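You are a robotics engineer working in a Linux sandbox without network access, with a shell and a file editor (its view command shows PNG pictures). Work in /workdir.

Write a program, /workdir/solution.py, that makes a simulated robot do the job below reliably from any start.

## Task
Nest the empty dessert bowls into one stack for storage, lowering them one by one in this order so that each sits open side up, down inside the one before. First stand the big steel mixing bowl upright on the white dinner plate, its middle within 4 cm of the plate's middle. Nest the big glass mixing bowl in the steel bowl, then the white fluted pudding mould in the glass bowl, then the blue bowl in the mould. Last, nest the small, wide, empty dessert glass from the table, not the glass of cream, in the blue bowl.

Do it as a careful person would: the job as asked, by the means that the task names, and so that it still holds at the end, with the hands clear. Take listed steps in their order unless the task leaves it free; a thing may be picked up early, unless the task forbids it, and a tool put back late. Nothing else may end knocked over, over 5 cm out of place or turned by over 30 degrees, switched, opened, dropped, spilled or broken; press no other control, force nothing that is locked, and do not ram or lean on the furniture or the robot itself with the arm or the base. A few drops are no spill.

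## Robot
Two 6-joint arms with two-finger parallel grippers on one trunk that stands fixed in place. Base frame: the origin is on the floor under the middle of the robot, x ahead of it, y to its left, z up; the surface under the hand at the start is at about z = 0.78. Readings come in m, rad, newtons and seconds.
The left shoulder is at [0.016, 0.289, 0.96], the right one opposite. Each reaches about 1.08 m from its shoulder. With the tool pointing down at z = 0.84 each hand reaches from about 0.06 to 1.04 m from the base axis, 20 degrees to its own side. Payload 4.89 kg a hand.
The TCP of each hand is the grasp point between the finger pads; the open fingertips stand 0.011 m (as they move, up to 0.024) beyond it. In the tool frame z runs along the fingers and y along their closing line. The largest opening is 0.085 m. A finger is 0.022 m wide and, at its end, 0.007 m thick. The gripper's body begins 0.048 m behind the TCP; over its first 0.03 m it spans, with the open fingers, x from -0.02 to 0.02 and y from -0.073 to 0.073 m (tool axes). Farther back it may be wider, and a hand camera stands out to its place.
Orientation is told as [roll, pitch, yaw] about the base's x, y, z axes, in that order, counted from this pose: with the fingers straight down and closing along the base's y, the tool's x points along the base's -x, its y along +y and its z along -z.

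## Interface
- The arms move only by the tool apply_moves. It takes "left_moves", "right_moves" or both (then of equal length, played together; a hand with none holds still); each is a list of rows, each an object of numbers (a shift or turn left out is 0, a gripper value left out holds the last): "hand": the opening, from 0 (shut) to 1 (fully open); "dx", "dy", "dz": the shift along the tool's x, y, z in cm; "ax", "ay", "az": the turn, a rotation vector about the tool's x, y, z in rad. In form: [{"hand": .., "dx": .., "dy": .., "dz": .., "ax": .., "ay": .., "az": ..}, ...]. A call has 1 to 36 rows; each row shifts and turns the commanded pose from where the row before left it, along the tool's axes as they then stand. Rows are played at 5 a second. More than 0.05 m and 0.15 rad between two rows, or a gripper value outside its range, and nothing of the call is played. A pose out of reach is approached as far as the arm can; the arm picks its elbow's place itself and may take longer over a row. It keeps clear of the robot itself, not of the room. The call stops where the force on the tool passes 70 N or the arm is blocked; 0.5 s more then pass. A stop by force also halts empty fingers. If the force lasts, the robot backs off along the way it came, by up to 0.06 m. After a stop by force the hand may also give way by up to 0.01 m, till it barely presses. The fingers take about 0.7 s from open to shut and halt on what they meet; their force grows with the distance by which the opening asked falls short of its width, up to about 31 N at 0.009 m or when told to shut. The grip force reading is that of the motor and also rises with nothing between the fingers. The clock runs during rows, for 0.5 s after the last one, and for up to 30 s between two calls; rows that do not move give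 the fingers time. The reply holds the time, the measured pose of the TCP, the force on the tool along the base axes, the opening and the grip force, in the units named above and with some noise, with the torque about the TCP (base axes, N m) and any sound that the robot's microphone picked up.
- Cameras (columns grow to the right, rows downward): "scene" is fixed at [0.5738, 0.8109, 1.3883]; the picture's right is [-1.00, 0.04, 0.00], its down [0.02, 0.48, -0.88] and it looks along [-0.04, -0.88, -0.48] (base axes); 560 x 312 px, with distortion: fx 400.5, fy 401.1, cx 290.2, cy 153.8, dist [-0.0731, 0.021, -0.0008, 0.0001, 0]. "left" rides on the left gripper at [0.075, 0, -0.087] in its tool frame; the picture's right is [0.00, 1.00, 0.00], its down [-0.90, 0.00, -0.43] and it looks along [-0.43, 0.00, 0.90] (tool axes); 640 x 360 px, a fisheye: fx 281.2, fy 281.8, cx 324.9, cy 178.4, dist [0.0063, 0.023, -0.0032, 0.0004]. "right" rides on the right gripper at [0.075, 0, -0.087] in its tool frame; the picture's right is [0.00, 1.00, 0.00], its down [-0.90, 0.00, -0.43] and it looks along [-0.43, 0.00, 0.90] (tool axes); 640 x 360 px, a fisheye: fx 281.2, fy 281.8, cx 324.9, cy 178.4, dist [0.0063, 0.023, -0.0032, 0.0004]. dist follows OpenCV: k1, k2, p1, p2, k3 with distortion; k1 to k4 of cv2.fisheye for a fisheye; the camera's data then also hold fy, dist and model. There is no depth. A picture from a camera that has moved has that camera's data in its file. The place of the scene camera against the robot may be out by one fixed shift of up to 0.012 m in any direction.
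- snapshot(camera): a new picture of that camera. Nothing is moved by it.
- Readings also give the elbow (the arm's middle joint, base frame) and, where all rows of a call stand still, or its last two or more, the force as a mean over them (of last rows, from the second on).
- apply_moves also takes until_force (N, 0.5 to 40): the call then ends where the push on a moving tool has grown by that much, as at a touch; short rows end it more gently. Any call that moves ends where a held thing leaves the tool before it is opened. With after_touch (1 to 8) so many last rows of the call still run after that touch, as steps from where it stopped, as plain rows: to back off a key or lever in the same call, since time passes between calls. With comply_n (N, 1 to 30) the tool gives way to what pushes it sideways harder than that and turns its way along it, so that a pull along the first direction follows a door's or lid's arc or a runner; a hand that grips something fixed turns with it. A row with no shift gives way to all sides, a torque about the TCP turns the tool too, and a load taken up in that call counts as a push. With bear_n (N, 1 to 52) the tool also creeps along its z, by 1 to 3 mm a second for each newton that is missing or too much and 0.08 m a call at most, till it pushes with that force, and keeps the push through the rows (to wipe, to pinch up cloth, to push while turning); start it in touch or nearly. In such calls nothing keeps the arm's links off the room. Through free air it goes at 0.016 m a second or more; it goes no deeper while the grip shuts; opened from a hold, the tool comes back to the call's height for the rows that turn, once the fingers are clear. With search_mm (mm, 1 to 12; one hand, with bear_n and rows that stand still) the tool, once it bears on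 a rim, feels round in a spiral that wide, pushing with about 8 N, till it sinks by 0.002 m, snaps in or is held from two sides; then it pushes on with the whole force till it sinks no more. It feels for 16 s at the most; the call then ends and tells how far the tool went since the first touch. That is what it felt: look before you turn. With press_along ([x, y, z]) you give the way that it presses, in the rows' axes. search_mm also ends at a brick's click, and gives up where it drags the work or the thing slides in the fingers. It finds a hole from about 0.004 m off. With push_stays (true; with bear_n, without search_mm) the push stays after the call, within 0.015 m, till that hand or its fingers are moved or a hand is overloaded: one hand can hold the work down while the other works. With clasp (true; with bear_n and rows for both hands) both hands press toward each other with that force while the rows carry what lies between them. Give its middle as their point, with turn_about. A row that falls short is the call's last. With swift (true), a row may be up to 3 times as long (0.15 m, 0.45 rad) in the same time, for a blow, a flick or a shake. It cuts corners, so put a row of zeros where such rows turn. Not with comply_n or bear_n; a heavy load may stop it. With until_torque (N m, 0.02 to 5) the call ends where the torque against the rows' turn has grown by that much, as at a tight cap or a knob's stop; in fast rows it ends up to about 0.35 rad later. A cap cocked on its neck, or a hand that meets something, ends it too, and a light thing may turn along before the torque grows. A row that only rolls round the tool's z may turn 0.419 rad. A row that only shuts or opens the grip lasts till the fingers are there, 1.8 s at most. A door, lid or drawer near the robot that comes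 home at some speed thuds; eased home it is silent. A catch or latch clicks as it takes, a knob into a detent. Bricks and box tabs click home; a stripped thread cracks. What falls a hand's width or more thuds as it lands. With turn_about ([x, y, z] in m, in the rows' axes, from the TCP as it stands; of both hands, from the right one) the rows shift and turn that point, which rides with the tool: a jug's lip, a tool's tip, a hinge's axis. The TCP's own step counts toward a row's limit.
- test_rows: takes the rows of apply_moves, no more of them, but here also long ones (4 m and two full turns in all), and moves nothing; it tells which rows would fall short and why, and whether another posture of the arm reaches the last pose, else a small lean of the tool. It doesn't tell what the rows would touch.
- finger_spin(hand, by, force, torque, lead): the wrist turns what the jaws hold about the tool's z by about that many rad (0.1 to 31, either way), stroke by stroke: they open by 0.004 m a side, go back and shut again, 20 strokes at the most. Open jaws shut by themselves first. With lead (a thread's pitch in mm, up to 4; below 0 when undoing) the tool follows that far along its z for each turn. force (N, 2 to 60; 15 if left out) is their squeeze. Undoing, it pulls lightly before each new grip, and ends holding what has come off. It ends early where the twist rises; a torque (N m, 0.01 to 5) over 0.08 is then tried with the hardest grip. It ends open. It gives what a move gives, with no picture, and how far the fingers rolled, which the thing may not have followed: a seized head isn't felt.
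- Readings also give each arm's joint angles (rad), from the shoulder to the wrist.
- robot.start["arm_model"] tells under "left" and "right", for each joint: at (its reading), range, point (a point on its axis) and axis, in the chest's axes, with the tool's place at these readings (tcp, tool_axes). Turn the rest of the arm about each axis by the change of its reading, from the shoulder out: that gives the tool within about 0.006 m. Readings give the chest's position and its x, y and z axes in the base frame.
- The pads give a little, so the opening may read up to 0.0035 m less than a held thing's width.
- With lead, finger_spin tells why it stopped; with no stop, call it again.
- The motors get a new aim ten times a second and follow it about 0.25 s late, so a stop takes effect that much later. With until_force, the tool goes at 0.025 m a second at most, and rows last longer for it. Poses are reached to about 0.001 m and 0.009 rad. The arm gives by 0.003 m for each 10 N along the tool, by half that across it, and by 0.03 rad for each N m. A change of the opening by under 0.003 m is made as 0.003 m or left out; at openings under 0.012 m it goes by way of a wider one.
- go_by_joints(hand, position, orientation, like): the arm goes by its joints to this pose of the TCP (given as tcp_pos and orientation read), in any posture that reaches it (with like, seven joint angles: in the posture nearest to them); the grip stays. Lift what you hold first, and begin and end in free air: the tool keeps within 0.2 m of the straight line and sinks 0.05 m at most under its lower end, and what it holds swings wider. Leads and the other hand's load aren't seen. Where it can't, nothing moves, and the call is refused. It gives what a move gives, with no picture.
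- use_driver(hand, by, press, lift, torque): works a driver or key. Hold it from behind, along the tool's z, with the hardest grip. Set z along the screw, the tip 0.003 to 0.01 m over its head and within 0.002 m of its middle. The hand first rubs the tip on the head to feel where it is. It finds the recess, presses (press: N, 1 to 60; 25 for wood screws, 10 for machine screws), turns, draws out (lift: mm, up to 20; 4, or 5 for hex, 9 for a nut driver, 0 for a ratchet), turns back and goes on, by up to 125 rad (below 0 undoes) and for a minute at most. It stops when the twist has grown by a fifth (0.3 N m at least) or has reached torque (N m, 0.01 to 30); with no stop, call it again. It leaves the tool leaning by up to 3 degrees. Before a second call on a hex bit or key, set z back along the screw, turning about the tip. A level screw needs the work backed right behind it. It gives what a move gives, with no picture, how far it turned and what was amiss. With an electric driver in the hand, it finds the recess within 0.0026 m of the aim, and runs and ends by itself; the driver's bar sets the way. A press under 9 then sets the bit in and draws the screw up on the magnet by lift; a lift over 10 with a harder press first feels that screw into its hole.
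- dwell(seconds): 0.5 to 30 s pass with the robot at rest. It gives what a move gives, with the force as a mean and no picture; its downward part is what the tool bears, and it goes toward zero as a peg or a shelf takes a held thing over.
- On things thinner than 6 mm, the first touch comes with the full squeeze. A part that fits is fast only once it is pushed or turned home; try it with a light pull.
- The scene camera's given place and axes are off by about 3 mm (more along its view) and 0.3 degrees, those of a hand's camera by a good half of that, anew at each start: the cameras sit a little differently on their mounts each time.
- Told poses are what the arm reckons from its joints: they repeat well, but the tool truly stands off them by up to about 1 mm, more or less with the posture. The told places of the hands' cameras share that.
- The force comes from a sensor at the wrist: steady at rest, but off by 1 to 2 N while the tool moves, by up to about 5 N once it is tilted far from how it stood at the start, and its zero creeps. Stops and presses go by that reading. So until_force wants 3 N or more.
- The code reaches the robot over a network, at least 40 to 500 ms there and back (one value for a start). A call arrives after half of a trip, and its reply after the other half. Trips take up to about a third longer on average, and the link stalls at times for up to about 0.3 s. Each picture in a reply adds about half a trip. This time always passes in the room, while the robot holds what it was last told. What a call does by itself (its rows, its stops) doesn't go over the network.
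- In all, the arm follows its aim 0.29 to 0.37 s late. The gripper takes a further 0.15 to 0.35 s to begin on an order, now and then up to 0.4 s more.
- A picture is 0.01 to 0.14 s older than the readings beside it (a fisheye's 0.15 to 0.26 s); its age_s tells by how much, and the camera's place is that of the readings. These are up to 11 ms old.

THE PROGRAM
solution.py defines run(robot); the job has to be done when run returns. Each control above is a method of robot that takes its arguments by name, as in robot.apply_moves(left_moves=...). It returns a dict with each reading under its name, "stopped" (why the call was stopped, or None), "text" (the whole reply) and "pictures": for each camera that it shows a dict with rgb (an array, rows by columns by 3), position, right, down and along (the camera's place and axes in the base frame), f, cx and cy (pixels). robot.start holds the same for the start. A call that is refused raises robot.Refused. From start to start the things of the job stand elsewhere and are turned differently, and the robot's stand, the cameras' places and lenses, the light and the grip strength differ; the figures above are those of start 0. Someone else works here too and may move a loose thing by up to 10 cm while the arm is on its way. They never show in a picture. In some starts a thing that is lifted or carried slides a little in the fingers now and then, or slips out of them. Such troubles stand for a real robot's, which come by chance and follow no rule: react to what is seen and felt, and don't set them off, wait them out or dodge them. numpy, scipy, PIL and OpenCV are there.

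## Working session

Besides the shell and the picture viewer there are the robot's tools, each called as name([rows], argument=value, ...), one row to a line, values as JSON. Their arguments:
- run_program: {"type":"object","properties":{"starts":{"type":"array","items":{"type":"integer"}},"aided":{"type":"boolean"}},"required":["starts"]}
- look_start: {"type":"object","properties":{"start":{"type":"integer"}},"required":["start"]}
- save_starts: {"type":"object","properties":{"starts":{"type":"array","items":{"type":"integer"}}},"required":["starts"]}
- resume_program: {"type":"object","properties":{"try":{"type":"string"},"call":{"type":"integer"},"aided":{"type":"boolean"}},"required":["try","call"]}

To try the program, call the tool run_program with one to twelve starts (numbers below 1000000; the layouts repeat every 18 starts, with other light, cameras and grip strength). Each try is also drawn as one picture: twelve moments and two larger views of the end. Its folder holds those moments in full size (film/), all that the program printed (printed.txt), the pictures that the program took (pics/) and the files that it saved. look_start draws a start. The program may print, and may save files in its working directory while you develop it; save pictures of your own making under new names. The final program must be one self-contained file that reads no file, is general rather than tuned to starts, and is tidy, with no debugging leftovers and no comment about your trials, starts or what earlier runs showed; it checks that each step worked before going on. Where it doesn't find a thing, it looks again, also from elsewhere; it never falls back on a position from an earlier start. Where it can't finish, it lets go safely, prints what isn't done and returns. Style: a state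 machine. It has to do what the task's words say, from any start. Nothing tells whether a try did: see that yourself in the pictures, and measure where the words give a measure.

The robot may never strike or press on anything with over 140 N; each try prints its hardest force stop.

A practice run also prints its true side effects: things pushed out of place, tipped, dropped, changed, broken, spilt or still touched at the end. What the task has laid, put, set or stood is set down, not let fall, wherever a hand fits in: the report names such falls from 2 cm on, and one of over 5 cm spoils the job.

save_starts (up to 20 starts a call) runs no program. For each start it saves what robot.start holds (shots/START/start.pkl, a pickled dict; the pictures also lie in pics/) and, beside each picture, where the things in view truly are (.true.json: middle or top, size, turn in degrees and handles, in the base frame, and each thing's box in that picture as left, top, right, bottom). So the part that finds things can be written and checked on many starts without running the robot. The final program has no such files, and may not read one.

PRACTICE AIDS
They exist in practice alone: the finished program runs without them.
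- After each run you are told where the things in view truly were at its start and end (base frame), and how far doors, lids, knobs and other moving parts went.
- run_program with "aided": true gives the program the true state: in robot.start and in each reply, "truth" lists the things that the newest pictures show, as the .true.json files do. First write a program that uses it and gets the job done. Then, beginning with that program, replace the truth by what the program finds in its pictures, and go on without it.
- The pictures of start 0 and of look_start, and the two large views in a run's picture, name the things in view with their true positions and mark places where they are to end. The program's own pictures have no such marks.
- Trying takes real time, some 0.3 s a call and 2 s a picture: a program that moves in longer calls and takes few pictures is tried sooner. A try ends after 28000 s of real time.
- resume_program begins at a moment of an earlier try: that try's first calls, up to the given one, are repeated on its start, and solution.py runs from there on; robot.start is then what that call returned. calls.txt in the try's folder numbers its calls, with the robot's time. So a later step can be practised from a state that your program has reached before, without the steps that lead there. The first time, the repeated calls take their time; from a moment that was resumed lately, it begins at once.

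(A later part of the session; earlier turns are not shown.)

run_program(starts=[5,6,8,11], aided=true)

```text
start 5: the program crashed; ended at 7 s after 3 calls; force stops 0; side effects: none; picture: runs/007_start5/film.png
truly, at the start (base frame, m): steel mixing bowl middle [0.52, 0.221, 0.842], turned 90.0 degrees; dinner plate middle [0.57, -0.12, 0.792], turned -90.0 degrees; glass mixing bowl middle [0.865, -0.407, 0.83], turned -100.0 degrees; steel bowl top [0.52, 0.221, 0.784], turned 90.0 degrees; fluted pudding mould middle [0.511, -0.42, 0.82], turned -47.0 degrees; glass bowl top [0.865, -0.407, 0.786], turned -100.0 degrees; blue bowl middle [0.992, -0.151, 0.811], turned -57.0 degrees; mould top [0.511, -0.42, 0.785], turned -47.0 degrees; dessert glass middle [0.72, 0.02, 0.811], turned -90.0 degrees
truly, at the end (base frame, m): steel mixing bowl middle [0.52, 0.221, 0.842], turned 90.0 degrees; dinner plate middle [0.57, -0.12, 0.792], turned -90.0 degrees; glass mixing bowl middle [0.865, -0.407, 0.83], turned -100.0 degrees; steel bowl top [0.52, 0.221, 0.784], turned 90.0 degrees; fluted pudding mould middle [0.511, -0.42, 0.82], turned -47.0 degrees; glass bowl top [0.865, -0.407, 0.786], turned -100.0 degrees; blue bowl middle [0.992, -0.151, 0.811], turned -57.0 degrees; mould top [0.511, -0.42, 0.785], turned -47.0 degrees; dessert glass middle [0.72, 0.02, 0.811], turned -90.0 degrees; blue bowl top [0.992, -0.151, 0.784], turned -57.0 degrees; drinking glass middle [0.808, -0.14, 0.826], turned -90.0 degrees
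Traceback (most recent call last):
  File "solution.py", line 666, in run
    arm.move(Pose.pointing_down(p,yaw),width=0.085); r.tag='survey'; arm.look(np.zeros(6))
                                                                     ~~~~~~~~^^^^^^^^^^^^^
  File "solution.py", line 495, in look
    pose = self.pose
           ^^^^^^^^^
  File "solution.py", line 394, in pose
    return Pose(self._read("tcp_pos"), Rotation.from_euler("xyz", self._read("orientation")).as_matrix() @ DOWN)
                ~~~~~~~~~~^^^^^^^^^^^
  File "solution.py", line 390, in _read
    return np.array(self.reading[f"{self.side}_{name}"], float)
                    ~~~~~~~~~~~~^^^^^^^^^^^^^^^^^^^^^^^
KeyError: 'right_tcp_pos'

start 6: the program crashed; ended at 7 s after 3 calls; force stops 0; side effects: none; picture: runs/007_start6/film.png
truly, at the start (base frame, m): steel mixing bowl middle [0.55, 0.14, 0.842], turned -90.0 degrees; dinner plate middle [0.57, -0.17, 0.792], turned -90.0 degrees; glass mixing bowl middle [0.922, -0.41, 0.83], turned -86.0 degrees; steel bowl top [0.55, 0.14, 0.784], turned -90.0 degrees; fluted pudding mould middle [0.502, -0.465, 0.82], turned 18.0 degrees; glass bowl top [0.922, -0.41, 0.786], turned -86.0 degrees; blue bowl middle [1.089, -0.182, 0.811], turned -77.0 degrees; mould top [0.502, -0.465, 0.785], turned 18.0 degrees; dessert glass middle [0.72, -0.03, 0.811], turned -90.0 degrees; drinking glass middle [0.808, -0.191, 0.826], turned -90.0 degrees
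truly, at the end (base frame, m): steel mixing bowl middle [0.55, 0.14, 0.842], turned -90.0 degrees; dinner plate middle [0.57, -0.17, 0.792], turned -90.0 degrees; glass mixing bowl middle [0.922, -0.41, 0.83], turned -86.0 degrees; steel bowl top [0.55, 0.14, 0.784], turned -90.0 degrees; fluted pudding mould middle [0.502, -0.465, 0.82], turned 18.0 degrees; glass bowl top [0.922, -0.41, 0.786], turned -86.0 degrees; blue bowl middle [1.089, -0.182, 0.811], turned -77.0 degrees; mould top [0.502, -0.465, 0.785], turned 18.0 degrees; dessert glass middle [0.72, -0.03, 0.811], turned -90.0 degrees; blue bowl top [1.089, -0.182, 0.784], turned -77.0 degrees; drinking glass middle [0.808, -0.191, 0.826], turned -90.0 degrees
Traceback (most recent call last):
  File "solution.py", line 666, in run
    arm.move(Pose.pointing_down(p,yaw),width=0.085); r.tag='survey'; arm.look(np.zeros(6))
                                                                     ~~~~~~~~^^^^^^^^^^^^^
  File "solution.py", line 495, in look
    pose = self.pose
           ^^^^^^^^^
  File "solution.py", line 394, in pose
    return Pose(self._read("tcp_pos"), Rotation.from_euler("xyz", self._read("orientation")).as_matrix() @ DOWN)
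                ~~~~~~~~~~^^^^^^^^^^^
  File "solution.py", line 390, in _read
    return np.array(self.reading[f"{self.side}_{name}"], float)
                    ~~~~~~~~~~~~^^^^^^^^^^^^^^^^^^^^^^^
KeyError: 'right_tcp_pos'

start 8: the program crashed; ended at 8 s after 3 calls; force stops 0; side effects: none; picture: runs/007_start8/film.png
truly, at the start (base frame, m): steel mixing bowl middle [0.5, 0.19, 0.842], turned -90.0 degrees; dinner plate middle [0.52, -0.12, 0.792], turned -90.0 degrees; glass mixing bowl middle [0.887, -0.389, 0.83], turned -157.0 degrees; steel bowl top [0.5, 0.19, 0.784], turned -90.0 degrees; fluted pudding mould middle [0.464, -0.411, 0.82], turned -124.0 degrees; glass bowl top [0.887, -0.389, 0.786], turned -157.0 degrees; blue bowl middle [0.994, -0.102, 0.811], turned 176.0 degrees; mould top [0.464, -0.411, 0.785], turned -124.0 degrees; dessert glass middle [0.67, 0.02, 0.811], turned -90.0 degrees; blender speed dial middle [0.757, 0.059, 0.857], turned to 0.0 degrees (shut 0.0, open 135.0); teaspoon middle [0.742, 0.274, 0.834], turned -75.0 degrees; pulse button middle [0.763, 0.054, 0.818], slid to -0.0 (shut 0.0, open 0.003); small black cup middle [0.748, 0.245, 0.808], turned -90.0 degrees; blender base middle [0.845, 0.059, 0.857], turned -90.0 degrees
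truly, at the end (base frame, m): steel mixing bowl middle [0.5, 0.19, 0.842], turned -90.0 degrees; dinner plate middle [0.52, -0.12, 0.792], turned -90.0 degrees; glass mixing bowl middle [0.887, -0.389, 0.83], turned -157.0 degrees; steel bowl top [0.5, 0.19, 0.784], turned -90.0 degrees; fluted pudding mould middle [0.464, -0.411, 0.82], turned -124.0 degrees; glass bowl top [0.887, -0.389, 0.786], turned -157.0 degrees; blue bowl middle [0.994, -0.102, 0.811], turned 176.0 degrees; mould top [0.464, -0.411, 0.785], turned -124.0 degrees; dessert glass middle [0.67, 0.02, 0.811], turned -90.0 degrees; blue bowl top [0.994, -0.102, 0.784], turned 176.0 degrees; drinking glass middle [0.758, -0.141, 0.826], turned -90.0 degrees
truly, parts that move: blender speed dial turns from 0 (shut) to 135 (open) degrees: 0 at the start, 0 to 0 on the way, 0 at the end; pulse button slides from 0 (shut) to 3 (open) mm: -0 at the start, -0 to -0 on the way, -0 at the end
Traceback (most recent call last):
  File "solution.py", line 666, in run
    arm.move(Pose.pointing_down(p,yaw),width=0.085); r.tag='survey'; arm.look(np.zeros(6))
                                                                     ~~~~~~~~^^^^^^^^^^^^^
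  File "solution.py", line 495, in look
    pose = self.pose
           ^^^^^^^^^
  File "solution.py", line 394, in pose
    return Pose(self._read("tcp_pos"), Rotation.from_euler("xyz", self._read("orientation")).as_matrix() @ DOWN)
                ~~~~~~~~~~^^^^^^^^^^^
  File "solution.py", line 390, in _read
    return np.array(self.reading[f"{self.side}_{name}"], float)
                    ~~~~~~~~~~~~^^^^^^^^^^^^^^^^^^^^^^^
KeyError: 'right_tcp_pos'

start 11: the program crashed; ended at 7 s after 3 calls; force stops 0; side effects: none; picture: runs/007_start11/film.png
truly, at the start (base frame, m): steel mixing bowl middle [0.5, 0.19, 0.842], turned -90.0 degrees; dinner plate middle [0.52, -0.12, 0.792], turned -90.0 degrees; glass mixing bowl middle [0.852, -0.355, 0.83], turned -3.0 degrees; steel bowl top [0.5, 0.19, 0.784], turned -90.0 degrees; fluted pudding mould middle [0.432, -0.415, 0.82], turned 107.0 degrees; glass bowl top [0.852, -0.355, 0.786], turned -3.0 degrees; blue bowl middle [1.025, -0.125, 0.811], turned 113.0 degrees; mould top [0.432, -0.415, 0.785], turned 107.0 degrees; dessert glass middle [0.67, 0.02, 0.811], turned -90.0 degrees
truly, at the end (base frame, m): steel mixing bowl middle [0.5, 0.19, 0.842], turned -90.0 degrees; dinner plate middle [0.52, -0.12, 0.792], turned -90.0 degrees; glass mixing bowl middle [0.852, -0.355, 0.83], turned -3.0 degrees; steel bowl top [0.5, 0.19, 0.784], turned -90.0 degrees; fluted pudding mould middle [0.432, -0.415, 0.82], turned 107.0 degrees; glass bowl top [0.852, -0.355, 0.786], turned -3.0 degrees; blue bowl middle [1.025, -0.125, 0.811], turned 113.0 degrees; mould top [0.432, -0.415, 0.785], turned 107.0 degrees; dessert glass middle [0.67, 0.02, 0.811], turned -90.0 degrees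; blue bowl top [1.025, -0.125, 0.784], turned 113.0 degrees; drinking glass middle [0.758, -0.141, 0.826], turned -90.0 degrees
Traceback (most recent call last):
  File "solution.py", line 666, in run
    arm.move(Pose.pointing_down(p,yaw),width=0.085); r.tag='survey'; arm.look(np.zeros(6))
                                                                     ~~~~~~~~^^^^^^^^^^^^^
  File "solution.py", line 495, in look
    pose = self.pose
           ^^^^^^^^^
  File "solution.py", line 394, in pose
    return Pose(self._read("tcp_pos"), Rotation.from_euler("xyz", self._read("orientation")).as_matrix() @ DOWN)
                ~~~~~~~~~~^^^^^^^^^^^
  File "solution.py", line 390, in _read
    return np.array(self.reading[f"{self.side}_{name}"], float)
                    ~~~~~~~~~~~~^^^^^^^^^^^^^^^^^^^^^^^
KeyError: 'right_tcp_pos'
```

```bash
cd /workdir && ls -R . | head -100 && cat src/p0_head.py src/p1_vision.py
```

```text
.:
dev
dump.py
pics
runs
shots
solution.py
src
start0

./dev:
cam.py
edges.py
ex1.py
ex2.py
ex3.py
ex4.py
ex5.py
grip.py
hooks.py
lib0.py
log.sh
prof.py
room.py
t1.py

./pics:

./runs:
002_start6
003_start14
004_start14
005_start14
006_start14
007_start11
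007_start5
007_start6
007_start8

./runs/002_start6:
blue_side.pkl
blue_top.pkl
calls.txt
dess_side.pkl
dess_top.pkl
film
film.png
glass_side.pkl
glass_top.pkl
mould_side.pkl
mould_top.pkl
pics
printed.txt
solution.py
steel_side.pkl
steel_top.pkl

./runs/002_start6/film:
00_0s.png
01_5s.png
02_10s.png
03_15s.png
04_23s.png
05_30s.png
06_38s.png
07_45s.png
08_51s.png
09_56s.png
10_63s.png
11_65s.png

./runs/002_start6/pics:
000_left.json
000_left.png
000_right.json
000_right.png
000_scene.json
000_scene.png
005_right.json
005_right.png
010_right.json
010_right.png
015_right.json
015_right.png
020_right.json
020_right.png
025_right.json
025_right.png
030_right.json
030_right.png
035_right.json
035_right.png
040_right.json
040_right.png
044_right.json
044_right.png
051_left.json
051_left.png

./runs/003_start14:
"""Nest the dessert bowls into one stack on the dinner plate.

Every vessel is a body of revolution of known size, so it is found by its rim:
a circle that is searched for, and then fitted, in the hand camera's pictures.
The right hand pinches a vessel by its wall, carries it over the stack and sets
it down with the gripped side raised, so that the outer finger is never caught
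between two walls. A state machine drives the steps and checks each one.
"""
from dataclasses import dataclass

import cv2
import numpy as np
from scipy.spatial.transform import Rotation

UP = np.array([0.0, 0.0, 1.0])
TABLE_Z = 0.78


@dataclass(frozen=True)
class Kind:
    """The shape and look of a thing (m)."""
    name: str
    radius: float            # outer edge of the rim
    inner: float             # inner edge of the rim
    height: float
    foot: float              # radius of what it stands on
    colour: str              # of its inside, seen from above
    flutes: int = 0
    flute_depth: float = 0.0


PLATE = Kind("dinner plate", 0.134, 0.134, 0.024, 0.090, "white")
STEEL = Kind("steel mixing bowl", 0.129, 0.121, 0.124, 0.050, "grey")
GLASS = Kind("glass mixing bowl", 0.115, 0.1105, 0.099, 0.060, "clear")
MOULD = Kind("fluted pudding mould", 0.088, 0.082, 0.079, 0.058, "white", 8, 0.008)
BLUE = Kind("blue bowl", 0.066, 0.0625, 0.060, 0.036, "blue")
DESSERT = Kind("dessert glass", 0.0445, 0.042, 0.062, 0.026, "clear")
CREAM = Kind("drinking glass", 0.0395, 0.0375, 0.092, 0.036, "white")
BLENDER = Kind("blender base", 0.057, 0.051, 0.155, 0.100, "white")
KINDS = (PLATE, STEEL, BLUE, MOULD, GLASS, BLENDER, CREAM, DESSERT)   # plainest first


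def unit(v):
    return v / np.linalg.norm(v, axis=-1, keepdims=True)


def turn(rotvec):
    return Rotation.from_rotvec(rotvec).as_matrix()


def level_direction(angle):
    return np.stack([np.cos(angle), np.sin(angle), np.zeros_like(angle)], -1)


def gap(a, b):
    """Distance between two points, seen from above."""
    return np.linalg.norm(np.asarray(a)[..., :2] - np.asarray(b)[..., :2], axis=-1)


def gripper_boxes(width):
    """Boxes (x, y and z spans in the tool frame) that enclose the gripper."""
    half = width / 2
    tip = 0.024 - 0.013 * (width / 0.085) ** 2
    knuckle = 0.062 + 0.13 * width
    boxes = [((-0.038, 0.038), (-0.042, 0.042), (-0.150, -0.075)),
             ((-0.020, 0.020), (-0.035, 0.035), (-0.075, -0.048))]
    for side in (-1, 1):
        for x, inner, outer, back, front in (
                (0.011, half, half + 0.013, tip - 0.040, tip),
                (0.016, half, half + 0.034, tip - 0.056, tip - 0.040),
                (0.020, half / 2, (half + 0.034 + knuckle) / 2, tip - 0.072, tip - 0.056),
                (0.020, 0.0, knuckle, -0.090, tip - 0.072)):
            boxes.append(((-x, x), (side * inner, side * outer), (back, front)))
    return boxes


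def box_points(box, count=2):
    return np.stack(np.meshgrid(*(np.linspace(*span, count) for span in box)), -1).reshape(-1, 3)


# ---------------------------------------------------------------- vision

class View:
    """One picture with its camera, turned into a field of edge directions."""

    def __init__(self, picture, tool=None):
        self.lens = picture
        self.told_position = self.position = np.asarray(picture["position"], float)
        self.told_axes = self.axes = np.column_stack([picture[k] for k in ("right", "down", "along")])
        self.rgb = cv2.GaussianBlur(picture["rgb"].astype(np.float32), (0, 0), 0.8)
        clear = self._clear_pixels(tool)
        gx, gy = (cv2.Sobel(self.rgb, cv2.CV_32F, *order, scale=0.125) for order in ((1, 0), (0, 1)))
        xx, yy, xy = (gx * gx).mean(2), (gy * gy).mean(2), (gx * gy).mean(2)
        strength = np.sqrt(xx + yy) + 1e-6
        grain = 1.0 + 2.0 * np.median(strength[clear > 0])
        strongest = cv2.dilate(strength, np.ones((5, 5), np.uint8))
        weight = clear / (strength * (strongest + grain))
        edges = np.dstack([(xx - yy) * weight, 2 * xy * weight])      # doubled angle, length 0..1
        self.fine = np.dstack([edges, clear])
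        self.coarse = np.dstack([1.5 * cv2.GaussianBlur(edges, (0, 0), 2.0), clear])
        self.wood = self._wood_colour(clear)

    def _wood_colour(self, clear):
        """Brightness and warmth of the wooden top: the warmest part of the picture."""
        rgb = self.rgb[::4, ::4][clear[::4, ::4] > 0]
        warmth = (rgb[:, 0] - rgb[:, 2]) / (rgb.sum(1) + 1)
        wooden = warmth >= np.quantile(warmth, 0.7)
        return np.median(rgb[wooden].mean(1)), max(np.median(warmth[wooden]), 0.08)

    def _clear_pixels(self, tool):
        """1 where the picture shows the room, 0 on the own fingers and the lens's border."""
        rows, columns = self.rgb.shape[:2]
        clear = np.zeros((rows, columns), np.uint8)
        clear[2:-2, 2:-2] = 1
        if tool is not None:
            v, u = np.mgrid[:rows, :columns]
            clear[np.hypot(u - self.lens["cx"], v - self.lens["cy"]) > 0.485 * columns] = 0
            position, axes, width = tool
            hidden = np.zeros_like(clear)
            for box in gripper_boxes(width):
                pixels = self.project(position + box_points(box, 3) @ axes.T)
                cv2.fillConvexPoly(hidden, cv2.convexHull(np.round(pixels).astype(np.int32)), 1)
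            clear[cv2.dilate(hidden, np.ones((11, 11), np.uint8)) > 0] = 0
        return clear.astype(np.float32)

    def remount(self, mount):
        """Correct the camera's place by a shift and a turn, both in its own axes."""
        self.position = self.told_position + self.told_axes @ mount[:3]
        self.axes = self.told_axes @ turn(mount[3:])

    def project(self, points):
        x, y, z = np.moveaxis((points - self.position) @ self.axes, -1, 0)
        k = self.lens["dist"]
        if self.lens["model"] == "fisheye":
            off_axis = np.hypot(x, y) + 1e-9
            angle = np.arctan2(off_axis, z)
            a2 = angle * angle
            scale = angle * (1 + a2 * (k[0] + a2 * (k[1] + a2 * (k[2] + a2 * k[3])))) / off_axis
            u, v = x * scale, y * scale
        else:
            a, b = (np.clip(c / np.maximum(z, 1e-3), -1.5, 1.5) for c in (x, y))
            r2 = a * a + b * b
            scale = 1 + r2 * (k[0] + r2 * (k[1] + r2 * k[4]))
            u = a * scale + 2 * k[2] * a * b + k[3] * (r2 + 2 * a * a)
            v = b * scale + 2 * k[3] * a * b + k[2] * (r2 + 2 * b * b)
        return np.stack([self.lens["cx"] + self.lens["f"] * u, self.lens["cy"] + self.lens["fy"] * v], -1)

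    @staticmethod
    def sample(image, pixels):
        where = pixels.reshape(-1, pixels.shape[-2], 2).astype(np.float32)
        return cv2.remap(image, where, None, cv2.INTER_LINEAR).reshape(*pixels.shape[:-1], -1)

    def follow(self, loops, coarse=False):
        """For each point of closed curves: how well an edge runs along there, and whether it is in view."""
        pixels = self.project(loops)
        du, dv = np.moveaxis(np.roll(pixels, -1, -2) - np.roll(pixels, 1, -2), -1, 0)
        c, s, clear = np.moveaxis(self.sample(self.coarse if coarse else self.fine, pixels), -1, 0)
        return (c * (dv * dv - du * du) - 2 * s * du * dv) / (du * du + dv * dv + 1e-9), clear

    def ring_map(self, kind, grid):
        """Edge support and visible share of a level rim centred on each point of a square grid."""
        pixels = self.project(grid)
        c, s, clear = np.moveaxis(self.sample(self.coarse, pixels), -1, 0)
        across = level_direction(np.arctan2(s, c) / 2)[..., :2]
        on_table = [(np.gradient(pixels, axis=a) * across).sum(-1) for a in (0, 1)]
        doubled, size = 2 * np.arctan2(on_table[1], on_table[0]), np.hypot(c, s)
        pitch = grid[1, 0, 0] - grid[0, 0, 0]
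        reach = int(kind.radius / pitch) + 3
        x, y = np.mgrid[-reach:reach + 1, -reach:reach + 1] * pitch
        middle = (kind.radius + kind.inner - kind.flute_depth * 0.7) / 2
        ring = np.exp(-0.5 * ((np.hypot(x, y) - middle) / (0.002 + (kind.radius - middle) / 2)) ** 2)
        ring /= ring.sum()

        def sweep(image, kernel):
            return cv2.filter2D(image.astype(np.float32), -1, kernel, borderType=cv2.BORDER_CONSTANT)

        bearing = 2 * np.arctan2(y, x)
        return (sweep(size * np.cos(doubled), ring * np.cos(bearing))
                + sweep(size * np.sin(doubled), ring * np.sin(bearing))), sweep(clear, ring)


@dataclass
class Rim:
    """A vessel's rim in the room; the third of its axes points out of the opening."""
    kind: Kind
    centre: np.ndarray
    axes: np.ndarray
    support: float = 0.0     # share of its visible length that lies on an edge
    seen: float = 0.0        # visible share of its length, in the best view

    @property
    def tilt(self):
        return float(np.degrees(np.arccos(np.clip(self.axes[2, 2], -1, 1))))

    @property
    def base(self):
        return self.centre - self.kind.height * self.axes[:, 2]


def rim_loops(kind, centres, axes, count=96):
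    """Outer and inner edge of the rim for a batch of poses: (pose, edge, point, xyz)."""
    angle = (np.arange(count) + 0.5) * 2 * np.pi / count
    dent = kind.flute_depth * (1 - np.abs(np.cos(kind.flutes * angle / 2)))
    local = (np.array([[kind.radius], [kind.inner]]) - dent)[..., None] * level_direction(angle)
    return centres[:, None, None] + local[None] @ np.swapaxes(axes, 1, 2)[:, None]


def rim_scores(views, kind, centres, axes, coarse):
    loops = rim_loops(kind, centres, axes, 48 if coarse else 96)
    total, seen = 0.0, 0.0
    for view in views:
        along, clear = view.follow(loops, coarse)
        total = total + (along.mean(2) @ [0.65, 0.35])
        seen = seen + clear.mean((1, 2))
    return total / (seen + 0.15)


def rate(views, rim):
    """Fill in how much of a rim is in view and how much of that lies on an edge."""
    loops = rim_loops(rim.kind, rim.centre[None], rim.axes[None])[0]
    band = np.concatenate([rim.centre + (loops - rim.centre) * (1 + d / rim.kind.radius) for d in (-0.001, 0, 0.001)])
    looks = [view.follow(band) for view in views]
    on_edge = sum(((along.max(0) > 0.35) * clear.min(0)).mean() for along, clear in looks)
    seen = [clear.min(0).mean() for _, clear in looks]
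    rim.support, rim.seen = float(on_edge / (sum(seen) + 0.03)), float(max(seen))
    return rim


def fit_rim(views, start, shift, swing=(0.0, 0.0, 0.0), pivot=None, frame=np.eye(3), firmness=0.01):
    """Move a rim to where the pictures' edges are, by a shrinking random search.

    shift and swing are the likely errors of `start`, along and about the axes
    of `frame`; it swings about `pivot`. A fluted rim also turns on its own axis.
    """
    kind = start.kind
    pivot = start.centre if pivot is None else pivot
    spread = np.array([*shift, *swing, 1.6 / kind.flutes if kind.flutes else 0.0])
    free = int(np.count_nonzero(spread))

    def poses(steps):
        x = steps * spread
        swung = turn(x[:, 3:6] @ frame.T)
        return (pivot + x[:, :3] @ frame.T + swung @ (start.centre - pivot),
                swung @ start.axes @ turn(x[:, 6:] * UP))

    rng = np.random.default_rng(0)
    batch = 30 * free + 20
    elite = np.zeros((1, 7))
    schedule = [(True, 6, None), (True, 2, 0.6), (True, 1, 0.5)] + [(False, 1, 0.5)] * (2 + free)
    for coarse, batches, blur in schedule:
        steps = rng.normal(size=(batch * batches, 7)) * (spread > 0)
        if blur:
            scatter = np.cov(elite.T) + 1e-5 * np.eye(7)
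            steps = elite[rng.integers(len(elite), size=len(steps))] + blur * steps @ np.linalg.cholesky(scatter).T
            steps = np.vstack([elite, steps * (spread > 0)])
        score = rim_scores(views, kind, *poses(steps), coarse) - firmness * (steps[:, :6] ** 2).sum(1) / 2
        elite = steps[np.argsort(-score)[:batch // 6]]
    centre, axes = poses(elite[:1])
    return rate(views, Rim(kind, centre[0], axes[0]))


def colour_at(views, points):
    """Median brightness and warmth (red less blue) at points of the room, per view that shows them."""
    colours = []
    for view in views:
        pixels = view.project(points)[None]
        rgb = view.sample(view.rgb, pixels)[0][view.sample(view.fine, pixels)[0, :, 2] > 0.5]
        shown = len(rgb) > 0.4 * len(points)
        colours.append([np.median(rgb.mean(1)), np.median((rgb[:, 0] - rgb[:, 2]) / (rgb.sum(1) + 1))]
                       if shown else [np.nan, np.nan])
    return np.array(colours)


def looks_like(views, rim):
    """Whether the inside of a rim has its kind's colour, judged against the wooden top."""
    angle = np.arange(60) * 2.4
    disc = level_direction(angle) * np.sqrt(np.linspace(0, 1, 60))[:, None]
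    inside = colour_at(views, rim.centre - 0.015 * UP + 0.65 * rim.kind.inner * disc @ rim.axes.T)
    wood = np.array([view.wood for view in views])
    shown = ~np.isnan(inside[:, 0])
    if not shown.any():
        return False
    bright, warm = np.median(inside[shown] / wood[shown], axis=0)
    return {"white": bright > 0.95 and -0.8 < warm < 0.6,
            "grey": bright < 1.0 and -0.8 < warm < 0.6,
            "blue": warm < -0.6,
            "clear": 0.5 < bright < 1.6 and warm > 0.45}[rim.kind.colour]


def find_on_table(views, kind, taken, around=(0.72, -0.1), span=0.56):
    """The best rim of this kind that stands upright on the table, clear of the rims `taken`; or None."""
    pitch = 0.003
    ticks = np.arange(-span - kind.radius, span + kind.radius, pitch)
    grid = np.stack(np.broadcast_arrays(around[0] + ticks[:, None], around[1] + ticks[None],
                                        TABLE_Z + kind.height), -1)
    support, seen = np.sum([view.ring_map(kind, grid) for view in views], axis=0)
    score = support / (seen + 0.5)
    score[np.abs(grid[..., :2] - around[:2]).max(-1) > span] = 0
    for other in taken:
        score[gap(grid, other.centre) < 0.7 * (other.kind.radius + kind.radius)] = 0
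    found = []
    for _ in range(4):
        peak = grid[np.unravel_index(np.argmax(score), score.shape)]
        score[gap(grid, peak) < 0.03] = 0
        rim = fit_rim(views, Rim(kind, peak, np.eye(3)), (0.003, 0.003, 0.0))
        if rim.seen > 0.45 and rim.support > 0.55 and looks_like(views, rim):
            found.append(rim)
            if rim.support > 0.85:
                break
    return max(found, key=lambda r: r.support, default=None)


def calibrate(views, rims):
    """The camera's shift and turn on its mount, from level rims seen with the hand turned various ways."""
    rows, values = [], []
    for index, rim in enumerate(rims):
        for view in views:
            own = fit_rim([view], rim, (0.003, 0.003, 0.0))
            if own.seen < 0.75 or own.support < 0.8:
                continue
            ray = own.centre - view.position
            onto_level = np.eye(3)[:2] - np.outer(ray[:2] / ray[2], UP)
            row = np.zeros((2, 6 + 2 * len(rims)))
            row[:, :3] = -onto_level @ view.axes
            row[:, 3:6] = -onto_level @ np.cross(view.axes.T, ray).T
            row[:, 6 + 2 * index:8 + 2 * index] = np.eye(2)
            noise = 0.002 * ray @ ray / abs(ray[2])
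            rows.append(row / noise)
            values.append((own.centre - rim.centre)[:2] / noise)
    rows.append(np.diag(1 / np.array([0.002] * 3 + [0.003] * 3 + [0.01] * 2 * len(rims))))
    values.append(np.zeros(6 + 2 * len(rims)))
    return np.linalg.lstsq(np.vstack(rows), np.concatenate(values), rcond=None)[0][:6]
```

```bash
cd /workdir && cat src/p2_arm.py src/p3_plan.py
```

```text
# ---------------------------------------------------------------- the arm

DOWN = np.diag([-1.0, 1.0, -1.0])        # the tool's axes at orientation zero
FULL_OPENING = 0.085


@dataclass
class Pose:
    position: np.ndarray
    axes: np.ndarray

    @staticmethod
    def pointing_down(position, yaw=0.0, lean=(0.0, 0.0)):
        return Pose(np.array(position, float), turn([*lean, 0.0]) @ turn(yaw * UP) @ DOWN)

    @property
    def angles(self):
        """Yaw, and the lean from straight down as a level rotation vector."""
        lean = np.cross(-UP, self.axes[:, 2])
        lean *= np.arccos(np.clip(-self.axes[2, 2], -1, 1)) / (np.linalg.norm(lean) + 1e-12)
        upright = turn(-lean) @ self.axes @ DOWN
        return np.array([np.arctan2(upright[1, 0], upright[0, 0]), lean[0], lean[1]])

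    def shifted(self, by):
        return Pose(self.position + by, self.axes)

    def backed(self, distance):
        return self.shifted(-distance * self.axes[:, 2])

    def at_height(self, z):
        return self.shifted((z - self.position[2]) * UP)

    def carry(self, rim):
        """A rim given in this pose's frame, in the room."""
        return Rim(rim.kind, self.position + self.axes @ rim.centre, self.axes @ rim.axes, rim.support, rim.seen)

    def hold(self, rim):
        """A rim given in the room, in this pose's frame."""
        return Rim(rim.kind, (rim.centre - self.position) @ self.axes, self.axes.T @ rim.axes, rim.support, rim.seen)


class Arm:
    """One arm: its readings, its reach, and moves between poses."""

    def __init__(self, robot, side):
        self.robot, self.side, self.reading = robot, side, robot.start
        model = robot.start["arm_model"][side]
        chest = np.array(robot.start["chest position"])
        self.joints = [i for i, (low, high) in enumerate(model["range"]) if high > low]
        self.rest, self.limits, self.joint_axes = (np.array(model[k])[self.joints] for k in ("at", "range", "axis"))
        self.joint_points = np.array(model["point"])[self.joints] + chest
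        self.rest_tool = Pose(np.array(model["tcp"]) + chest, np.array(model["tool_axes"]).T)
        self.aim = self.pose

    def _read(self, name):
        return np.array(self.reading[f"{self.side}_{name}"], float)

    @property
    def pose(self):
        return Pose(self._read("tcp_pos"), Rotation.from_euler("xyz", self._read("orientation")).as_matrix() @ DOWN)

    @property
    def width(self):
        return float(self._read("gripper_width"))

    @property
    def squeeze(self):
        return float(self._read("finger_force"))

    @property
    def upward_force(self):
        return float(self._read("contact_force")[2])

    def _forward(self, angles):
        """Tool pose, joint points and joint axes for a batch of joint angles."""
        spin, offset = np.tile(np.eye(3), (len(angles), 1, 1)), np.zeros((len(angles), 3))
        points, axes = [], []
        for point, axis, angle in zip(self.joint_points, self.joint_axes, (angles - self.rest).T):
            points.append(spin @ point + offset)
            axes.append(spin @ axis)
            spin = spin @ turn(angle[:, None] * axis)
            offset = points[-1] - spin @ point
        return (spin @ self.rest_tool.position + offset, spin @ self.rest_tool.axes,
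                np.stack(points, 1), np.stack(axes, 1))

    def reach(self, poses):
        """For each pose: the elbow's bend (0 if out of reach) and the points of the joints."""
        positions, wanted = np.array([p.position for p in poses]), np.array([p.axes for p in poses])
        angles = np.tile(self.rest, (len(poses), 1))
        for _ in range(25):
            position, tool, points, axes = self._forward(angles)
            error = np.hstack([positions - position,
                               0.3 * Rotation.from_matrix(wanted @ np.swapaxes(tool, 1, 2)).as_rotvec()])
            effect = np.concatenate([np.cross(axes, position[:, None] - points), 0.3 * axes], 2)
            step = np.linalg.solve(effect @ np.swapaxes(effect, 1, 2) + 1e-5 * np.eye(6),
                                   effect @ error[..., None])[..., 0]
            step /= np.maximum(1.0, np.abs(step).max(1, keepdims=True) / 0.4)
            angles = np.clip(angles + step, self.limits[:, 0] + 0.1, self.limits[:, 1] - 0.1)
        return angles[:, 2] * (np.linalg.norm(error, axis=1) < 0.001), points

    def within_reach(self, pose):
        """The pose itself, or the nearest one toward the shoulder that is reached at ease."""
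        inward = unit((self.joint_points[0] - pose.position) * [1, 1, 0])
        options = [pose.shifted(inward * d) for d in np.arange(0, 0.3, 0.01)]
        return options[int(np.argmax(self.reach(options)[0] > 0.4))]

    def _rows(self, waypoints, speed):
        """Rows through the waypoints, eased in and out of each."""
        rows, here = [], self.aim
        for goal in waypoints:
            origin, angles = here.position, here.angles
            travel, swing = goal.position - origin, goal.angles - angles
            length = max(np.linalg.norm(travel) / (speed / 5), np.linalg.norm(swing) / min(0.13, speed), 0.01)
            count = np.arange(int(np.ceil(length)) + (2 if length > 1 else 0))
            steps = np.minimum(np.minimum(count + 1, count[::-1] + 1), 3)
            for share in np.cumsum(steps) / steps.sum():
                yaw, *lean = angles + share * swing
                there = Pose.pointing_down(origin + share * travel, yaw, lean)
                values = [*(there.position - here.position) @ here.axes * 100,
                          *Rotation.from_matrix(here.axes.T @ there.axes).as_rotvec()]
                rows.append(dict(zip(("dx", "dy", "dz", "ax", "ay", "az"), map(float, values))))
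                here = there
        return rows

    def _play(self, rows, goal, touch=None):
        """Play rows; True if the hand got to the goal without a stop."""
        options = {"until_force": touch} if touch else {}
        for first in range(0, len(rows), 36):
            self.reading = self.robot.apply_moves(**{f"{self.side}_moves": rows[first:first + 36]}, **options)
            if self.reading["stopped"]:
                break
        pose = self.pose
        arrived = (not self.reading["stopped"] and np.linalg.norm(pose.position - goal.position) < 0.005
                   and np.abs(pose.axes - goal.axes).max() < 0.05)
        self.aim = goal if arrived else pose
        return arrived

    def move(self, *waypoints, speed=0.22, width=None):
        rows = self._rows(waypoints, speed) + [{}, {}]
        if width is not None:
            rows[0]["hand"] = width / FULL_OPENING
        return self._play(rows, waypoints[-1])

    def feel(self, goal, touch, speed=0.025):
        """Move slowly; True if the goal was reached without meeting a push of `touch` newtons."""
        return self._play(self._rows([goal], speed), goal, touch)

    def set_width(self, width):
        self._play([{"hand": width / FULL_OPENING}, {}, {}], self.aim)

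    def open_toward(self, goal, width):
        """Open the fingers to `width` in step with a short move."""
        rows, start = self._rows([goal], 0.03), self.width
        done = np.cumsum([np.hypot(row["dy"], row["dz"]) + 1e-6 for row in rows])
        for row, share in zip(rows, done / done[-1]):
            row["hand"] = float(min(1.0, (start + max(0.004, share * (width - start))) / FULL_OPENING))
        self._play(rows + [{}, {}, {}], goal)

    def look(self, mount):
        self.reading = self.robot.snapshot(camera=self.side)
        pose = self.pose
        view = View(self.reading["pictures"][self.side], (pose.position, pose.axes, self.width))
        view.remount(mount)
        return view


# ---------------------------------------------------------------- grips and room

@dataclass(frozen=True)
class Handling:
    """How a vessel is pinched and how it is set into its host (m, degrees, N)."""
    kind: Kind
    host: Kind
    wall: float              # radius of the middle of the wall at the rim
    slope: float             # of the wall there, from the vertical
    depth: float             # of the fingertips below the rim
    thickness: float         # the opening that the pinched wall gives
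    weight: float
    tilt: float              # the gripped side is raised by this much when it is set down ...
    pivot: float             # ... about the point this high on its axis
    seat: float              # height of its foot over the host's foot once nested


ORDER = (Handling(STEEL, PLATE, 0.126, 12, 0.036, 0.0155, 3.3, 0, 0.00, 0.006),
         Handling(GLASS, STEEL, 0.1135, 16, 0.035, 0.0055, 8.5, 16, 0.11, 0.015),
         Handling(MOULD, GLASS, 0.085, 13, 0.032, 0.0136, 8.8, 14, 0.03, 0.009),
         Handling(BLUE, MOULD, 0.065, 21, 0.018, 0.0043, 1.3, 14, 0.03, 0.006),
         Handling(DESSERT, BLUE, 0.043, 11, 0.022, 0.0050, 1.6, 0, 0.00, 0.004))

PAD_REACH = 0.024            # shut fingertips beyond the TCP
GRIP_OPENING = 0.024         # play around the wall before the pinch
TRAVEL_Z = 1.03              # the empty hand passes over everything on the counter
MAX_YAW = 2.0
SILL_Y, SILL_Z = -0.555, (0.885, 0.93)   # the window sill juts out over the counter's right end
WALL_Y = -0.605
CAMERA_BOX = ((0.035, 0.095), (-0.02, 0.02), (-0.12, -0.075))


def grip_pose(handling, rim, bearing, side, extra_lean=0.0):
    """The pinch of the wall at a bearing; side tells whether the tool's y points out (1) or in (-1)."""
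    axis = rim.axes[:, 2]
    out = level_direction(bearing)
    out = unit(out - axis * (out @ axis))
    lean = np.radians(handling.slope + extra_lean)
    z = -np.cos(lean) * axis - np.sin(lean) * out
    y = side * (np.cos(lean) * out - np.sin(lean) * axis)
    edge = rim.centre + handling.wall * out + 0.001 * axis
    return Pose(edge + (handling.depth - PAD_REACH) * z, np.column_stack([np.cross(y, z), y, z]))


def gripper_points(width):
    return np.vstack([box_points(box, 3) for box in gripper_boxes(width) + [CAMERA_BOX]])


def outer_radius(kind, height):
    swell = np.clip(height / kind.height, 0, 1) ** 0.55
    return np.maximum(kind.foot, kind.foot + (kind.radius + 0.002 - kind.foot) * swell)


def shell_points(rim):
    """Points on the outside of a vessel."""
    heights = np.linspace(0, rim.kind.height, 5)
    rings = outer_radius(rim.kind, heights)[:, None, None] * level_direction(np.arange(24) * np.pi / 12)
    return rim.base + (rings + heights[:, None, None] * UP).reshape(-1, 3) @ rim.axes.T


def clearance(points, rims):
    """Least distance (below zero: overlap) of each set of points from the things and the window side."""
    y, z = points[..., 1], points[..., 2]
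    room = np.minimum(y - WALL_Y, np.maximum(y - SILL_Y, np.maximum(SILL_Z[0] - z, z - SILL_Z[1])))
    for rim in rims:
        height = (points - rim.base) @ rim.axes[:, 2]
        off_axis = np.linalg.norm(points - rim.base - height[..., None] * rim.axes[:, 2], axis=-1)
        room = np.minimum(room, np.maximum(off_axis - outer_radius(rim.kind, height), height - rim.kind.height))
    return room.min(-1)


def placed(poses, points):
    """Tool-frame points at each of the poses."""
    return np.array([pose.position + points @ pose.axes.T for pose in poses])


def posture_cost(arm, poses):
    """Grows as the arm gets stretched, folded, twisted or near the wall; infinite out of reach."""
    bend, joints = arm.reach(poses)
    yaw = np.abs([pose.angles[0] for pose in poses])
    near_wall = np.maximum(0, WALL_Y + 0.09 - joints[:, 2:, 1].min(1))
    cost = 4 * np.maximum(0, 0.6 - bend) + 4 * np.maximum(0, bend - 2.2) + 0.1 * yaw ** 2 + 100 * near_wall
    return np.where((bend > 0) & (yaw < MAX_YAW), cost, np.inf)


def plan_grip(arm, handling, rim, others, shunned):
    """The bearing, side and extra lean of the best pinch of a rim, or None."""
    leans = (0.0, 6.0, 12.0) if handling.weight < 2 else (0.0,)
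    options = [(bearing, side, lean) for bearing in np.radians(np.arange(0, 360, 10.0))
               for side in (1, -1) for lean in leans]
    grips = [grip_pose(handling, rim, *option) for option in options]
    above = [grip.backed(handling.depth + 0.015) for grip in grips]
    room = clearance(placed(grips, gripper_points(handling.thickness + GRIP_OPENING)), others)
    bearings, _, leans = np.array(options).T
    toward_shoulder = unit((arm.joint_points[0] - rim.centre) * [1, 1, 0])
    cost = (np.maximum(posture_cost(arm, grips), posture_cost(arm, above))
            + 40 * np.maximum(0, 0.035 - room) + 400 * np.maximum(0, 0.012 - room) + 0.06 * leans
            - 0.25 * level_direction(bearings) @ toward_shoulder
            + 4 * level_direction(bearings) @ rim.axes[:, 2])        # a leaning vessel: by its high side
    for bearing in shunned:
        cost += 0.5 * (np.cos(bearings - bearing) > 0.95)
    best = int(np.argmin(cost))
    return options[best] if np.isfinite(cost[best]) and room[best] > -0.005 else None


def plan_rise(arm, held, others, height):
    """Waypoints that take a just lifted vessel up to a TCP height, aside first where something overhangs it."""
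    start = arm.aim
    points = np.vstack([shell_points(held), gripper_points(arm.width)])
    rise = (height - start.position[2]) * UP
    asides = [np.zeros(3)] + [distance * level_direction(bearing) for distance in (0.025, 0.05, 0.075, 0.1)
                              for bearing in np.arange(12) * np.pi / 6]
    options = [(share * aside, aside + rise) for aside in asides for share in (0.0, 1.0)]
    cost = posture_cost(arm, [start.shifted(top) for _, top in options])
    for index, (low, top) in enumerate(options):
        way = [start.shifted(s * low) for s in (0.5, 1.0)]
        way += [start.shifted(low + s * (top - low)) for s in np.linspace(0.1, 1, 10)]
        room = clearance(placed(way, points), others)
        cost[index] += (300 * np.maximum(0, 0.015 - room).max() + 100 * np.maximum(0, 0.015 - room).mean()
                        + 3 * np.linalg.norm(top[:2]) + np.linalg.norm(low))
    low, top = options[int(np.argmin(cost))]
    return start.shifted(low), start.shifted(top)


def set_down_pose(held, base, bearing, tilt, pivot):
    """The tool's pose that holds a vessel over `base` with its gripped side at `bearing`, raised by `tilt`."""
    axis = held.axes[:, 2]
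    out = unit(-held.centre + axis * (held.centre @ axis))
    in_hand = np.column_stack([out, np.cross(axis, out), axis])
    axes = turn(bearing * UP) @ turn([0.0, -np.radians(tilt), 0.0]) @ in_hand.T
    return Pose(base + pivot * UP - axes @ (held.base + pivot * axis), axes)


def viewpoint(target, yaw, height):
    """The upright tool pose from which the hand camera, `height` above a target, has it in clear view."""
    return Pose.pointing_down(target + (0.075 - 0.3 * height) * level_direction(yaw) + (height - 0.087) * UP, yaw)
```

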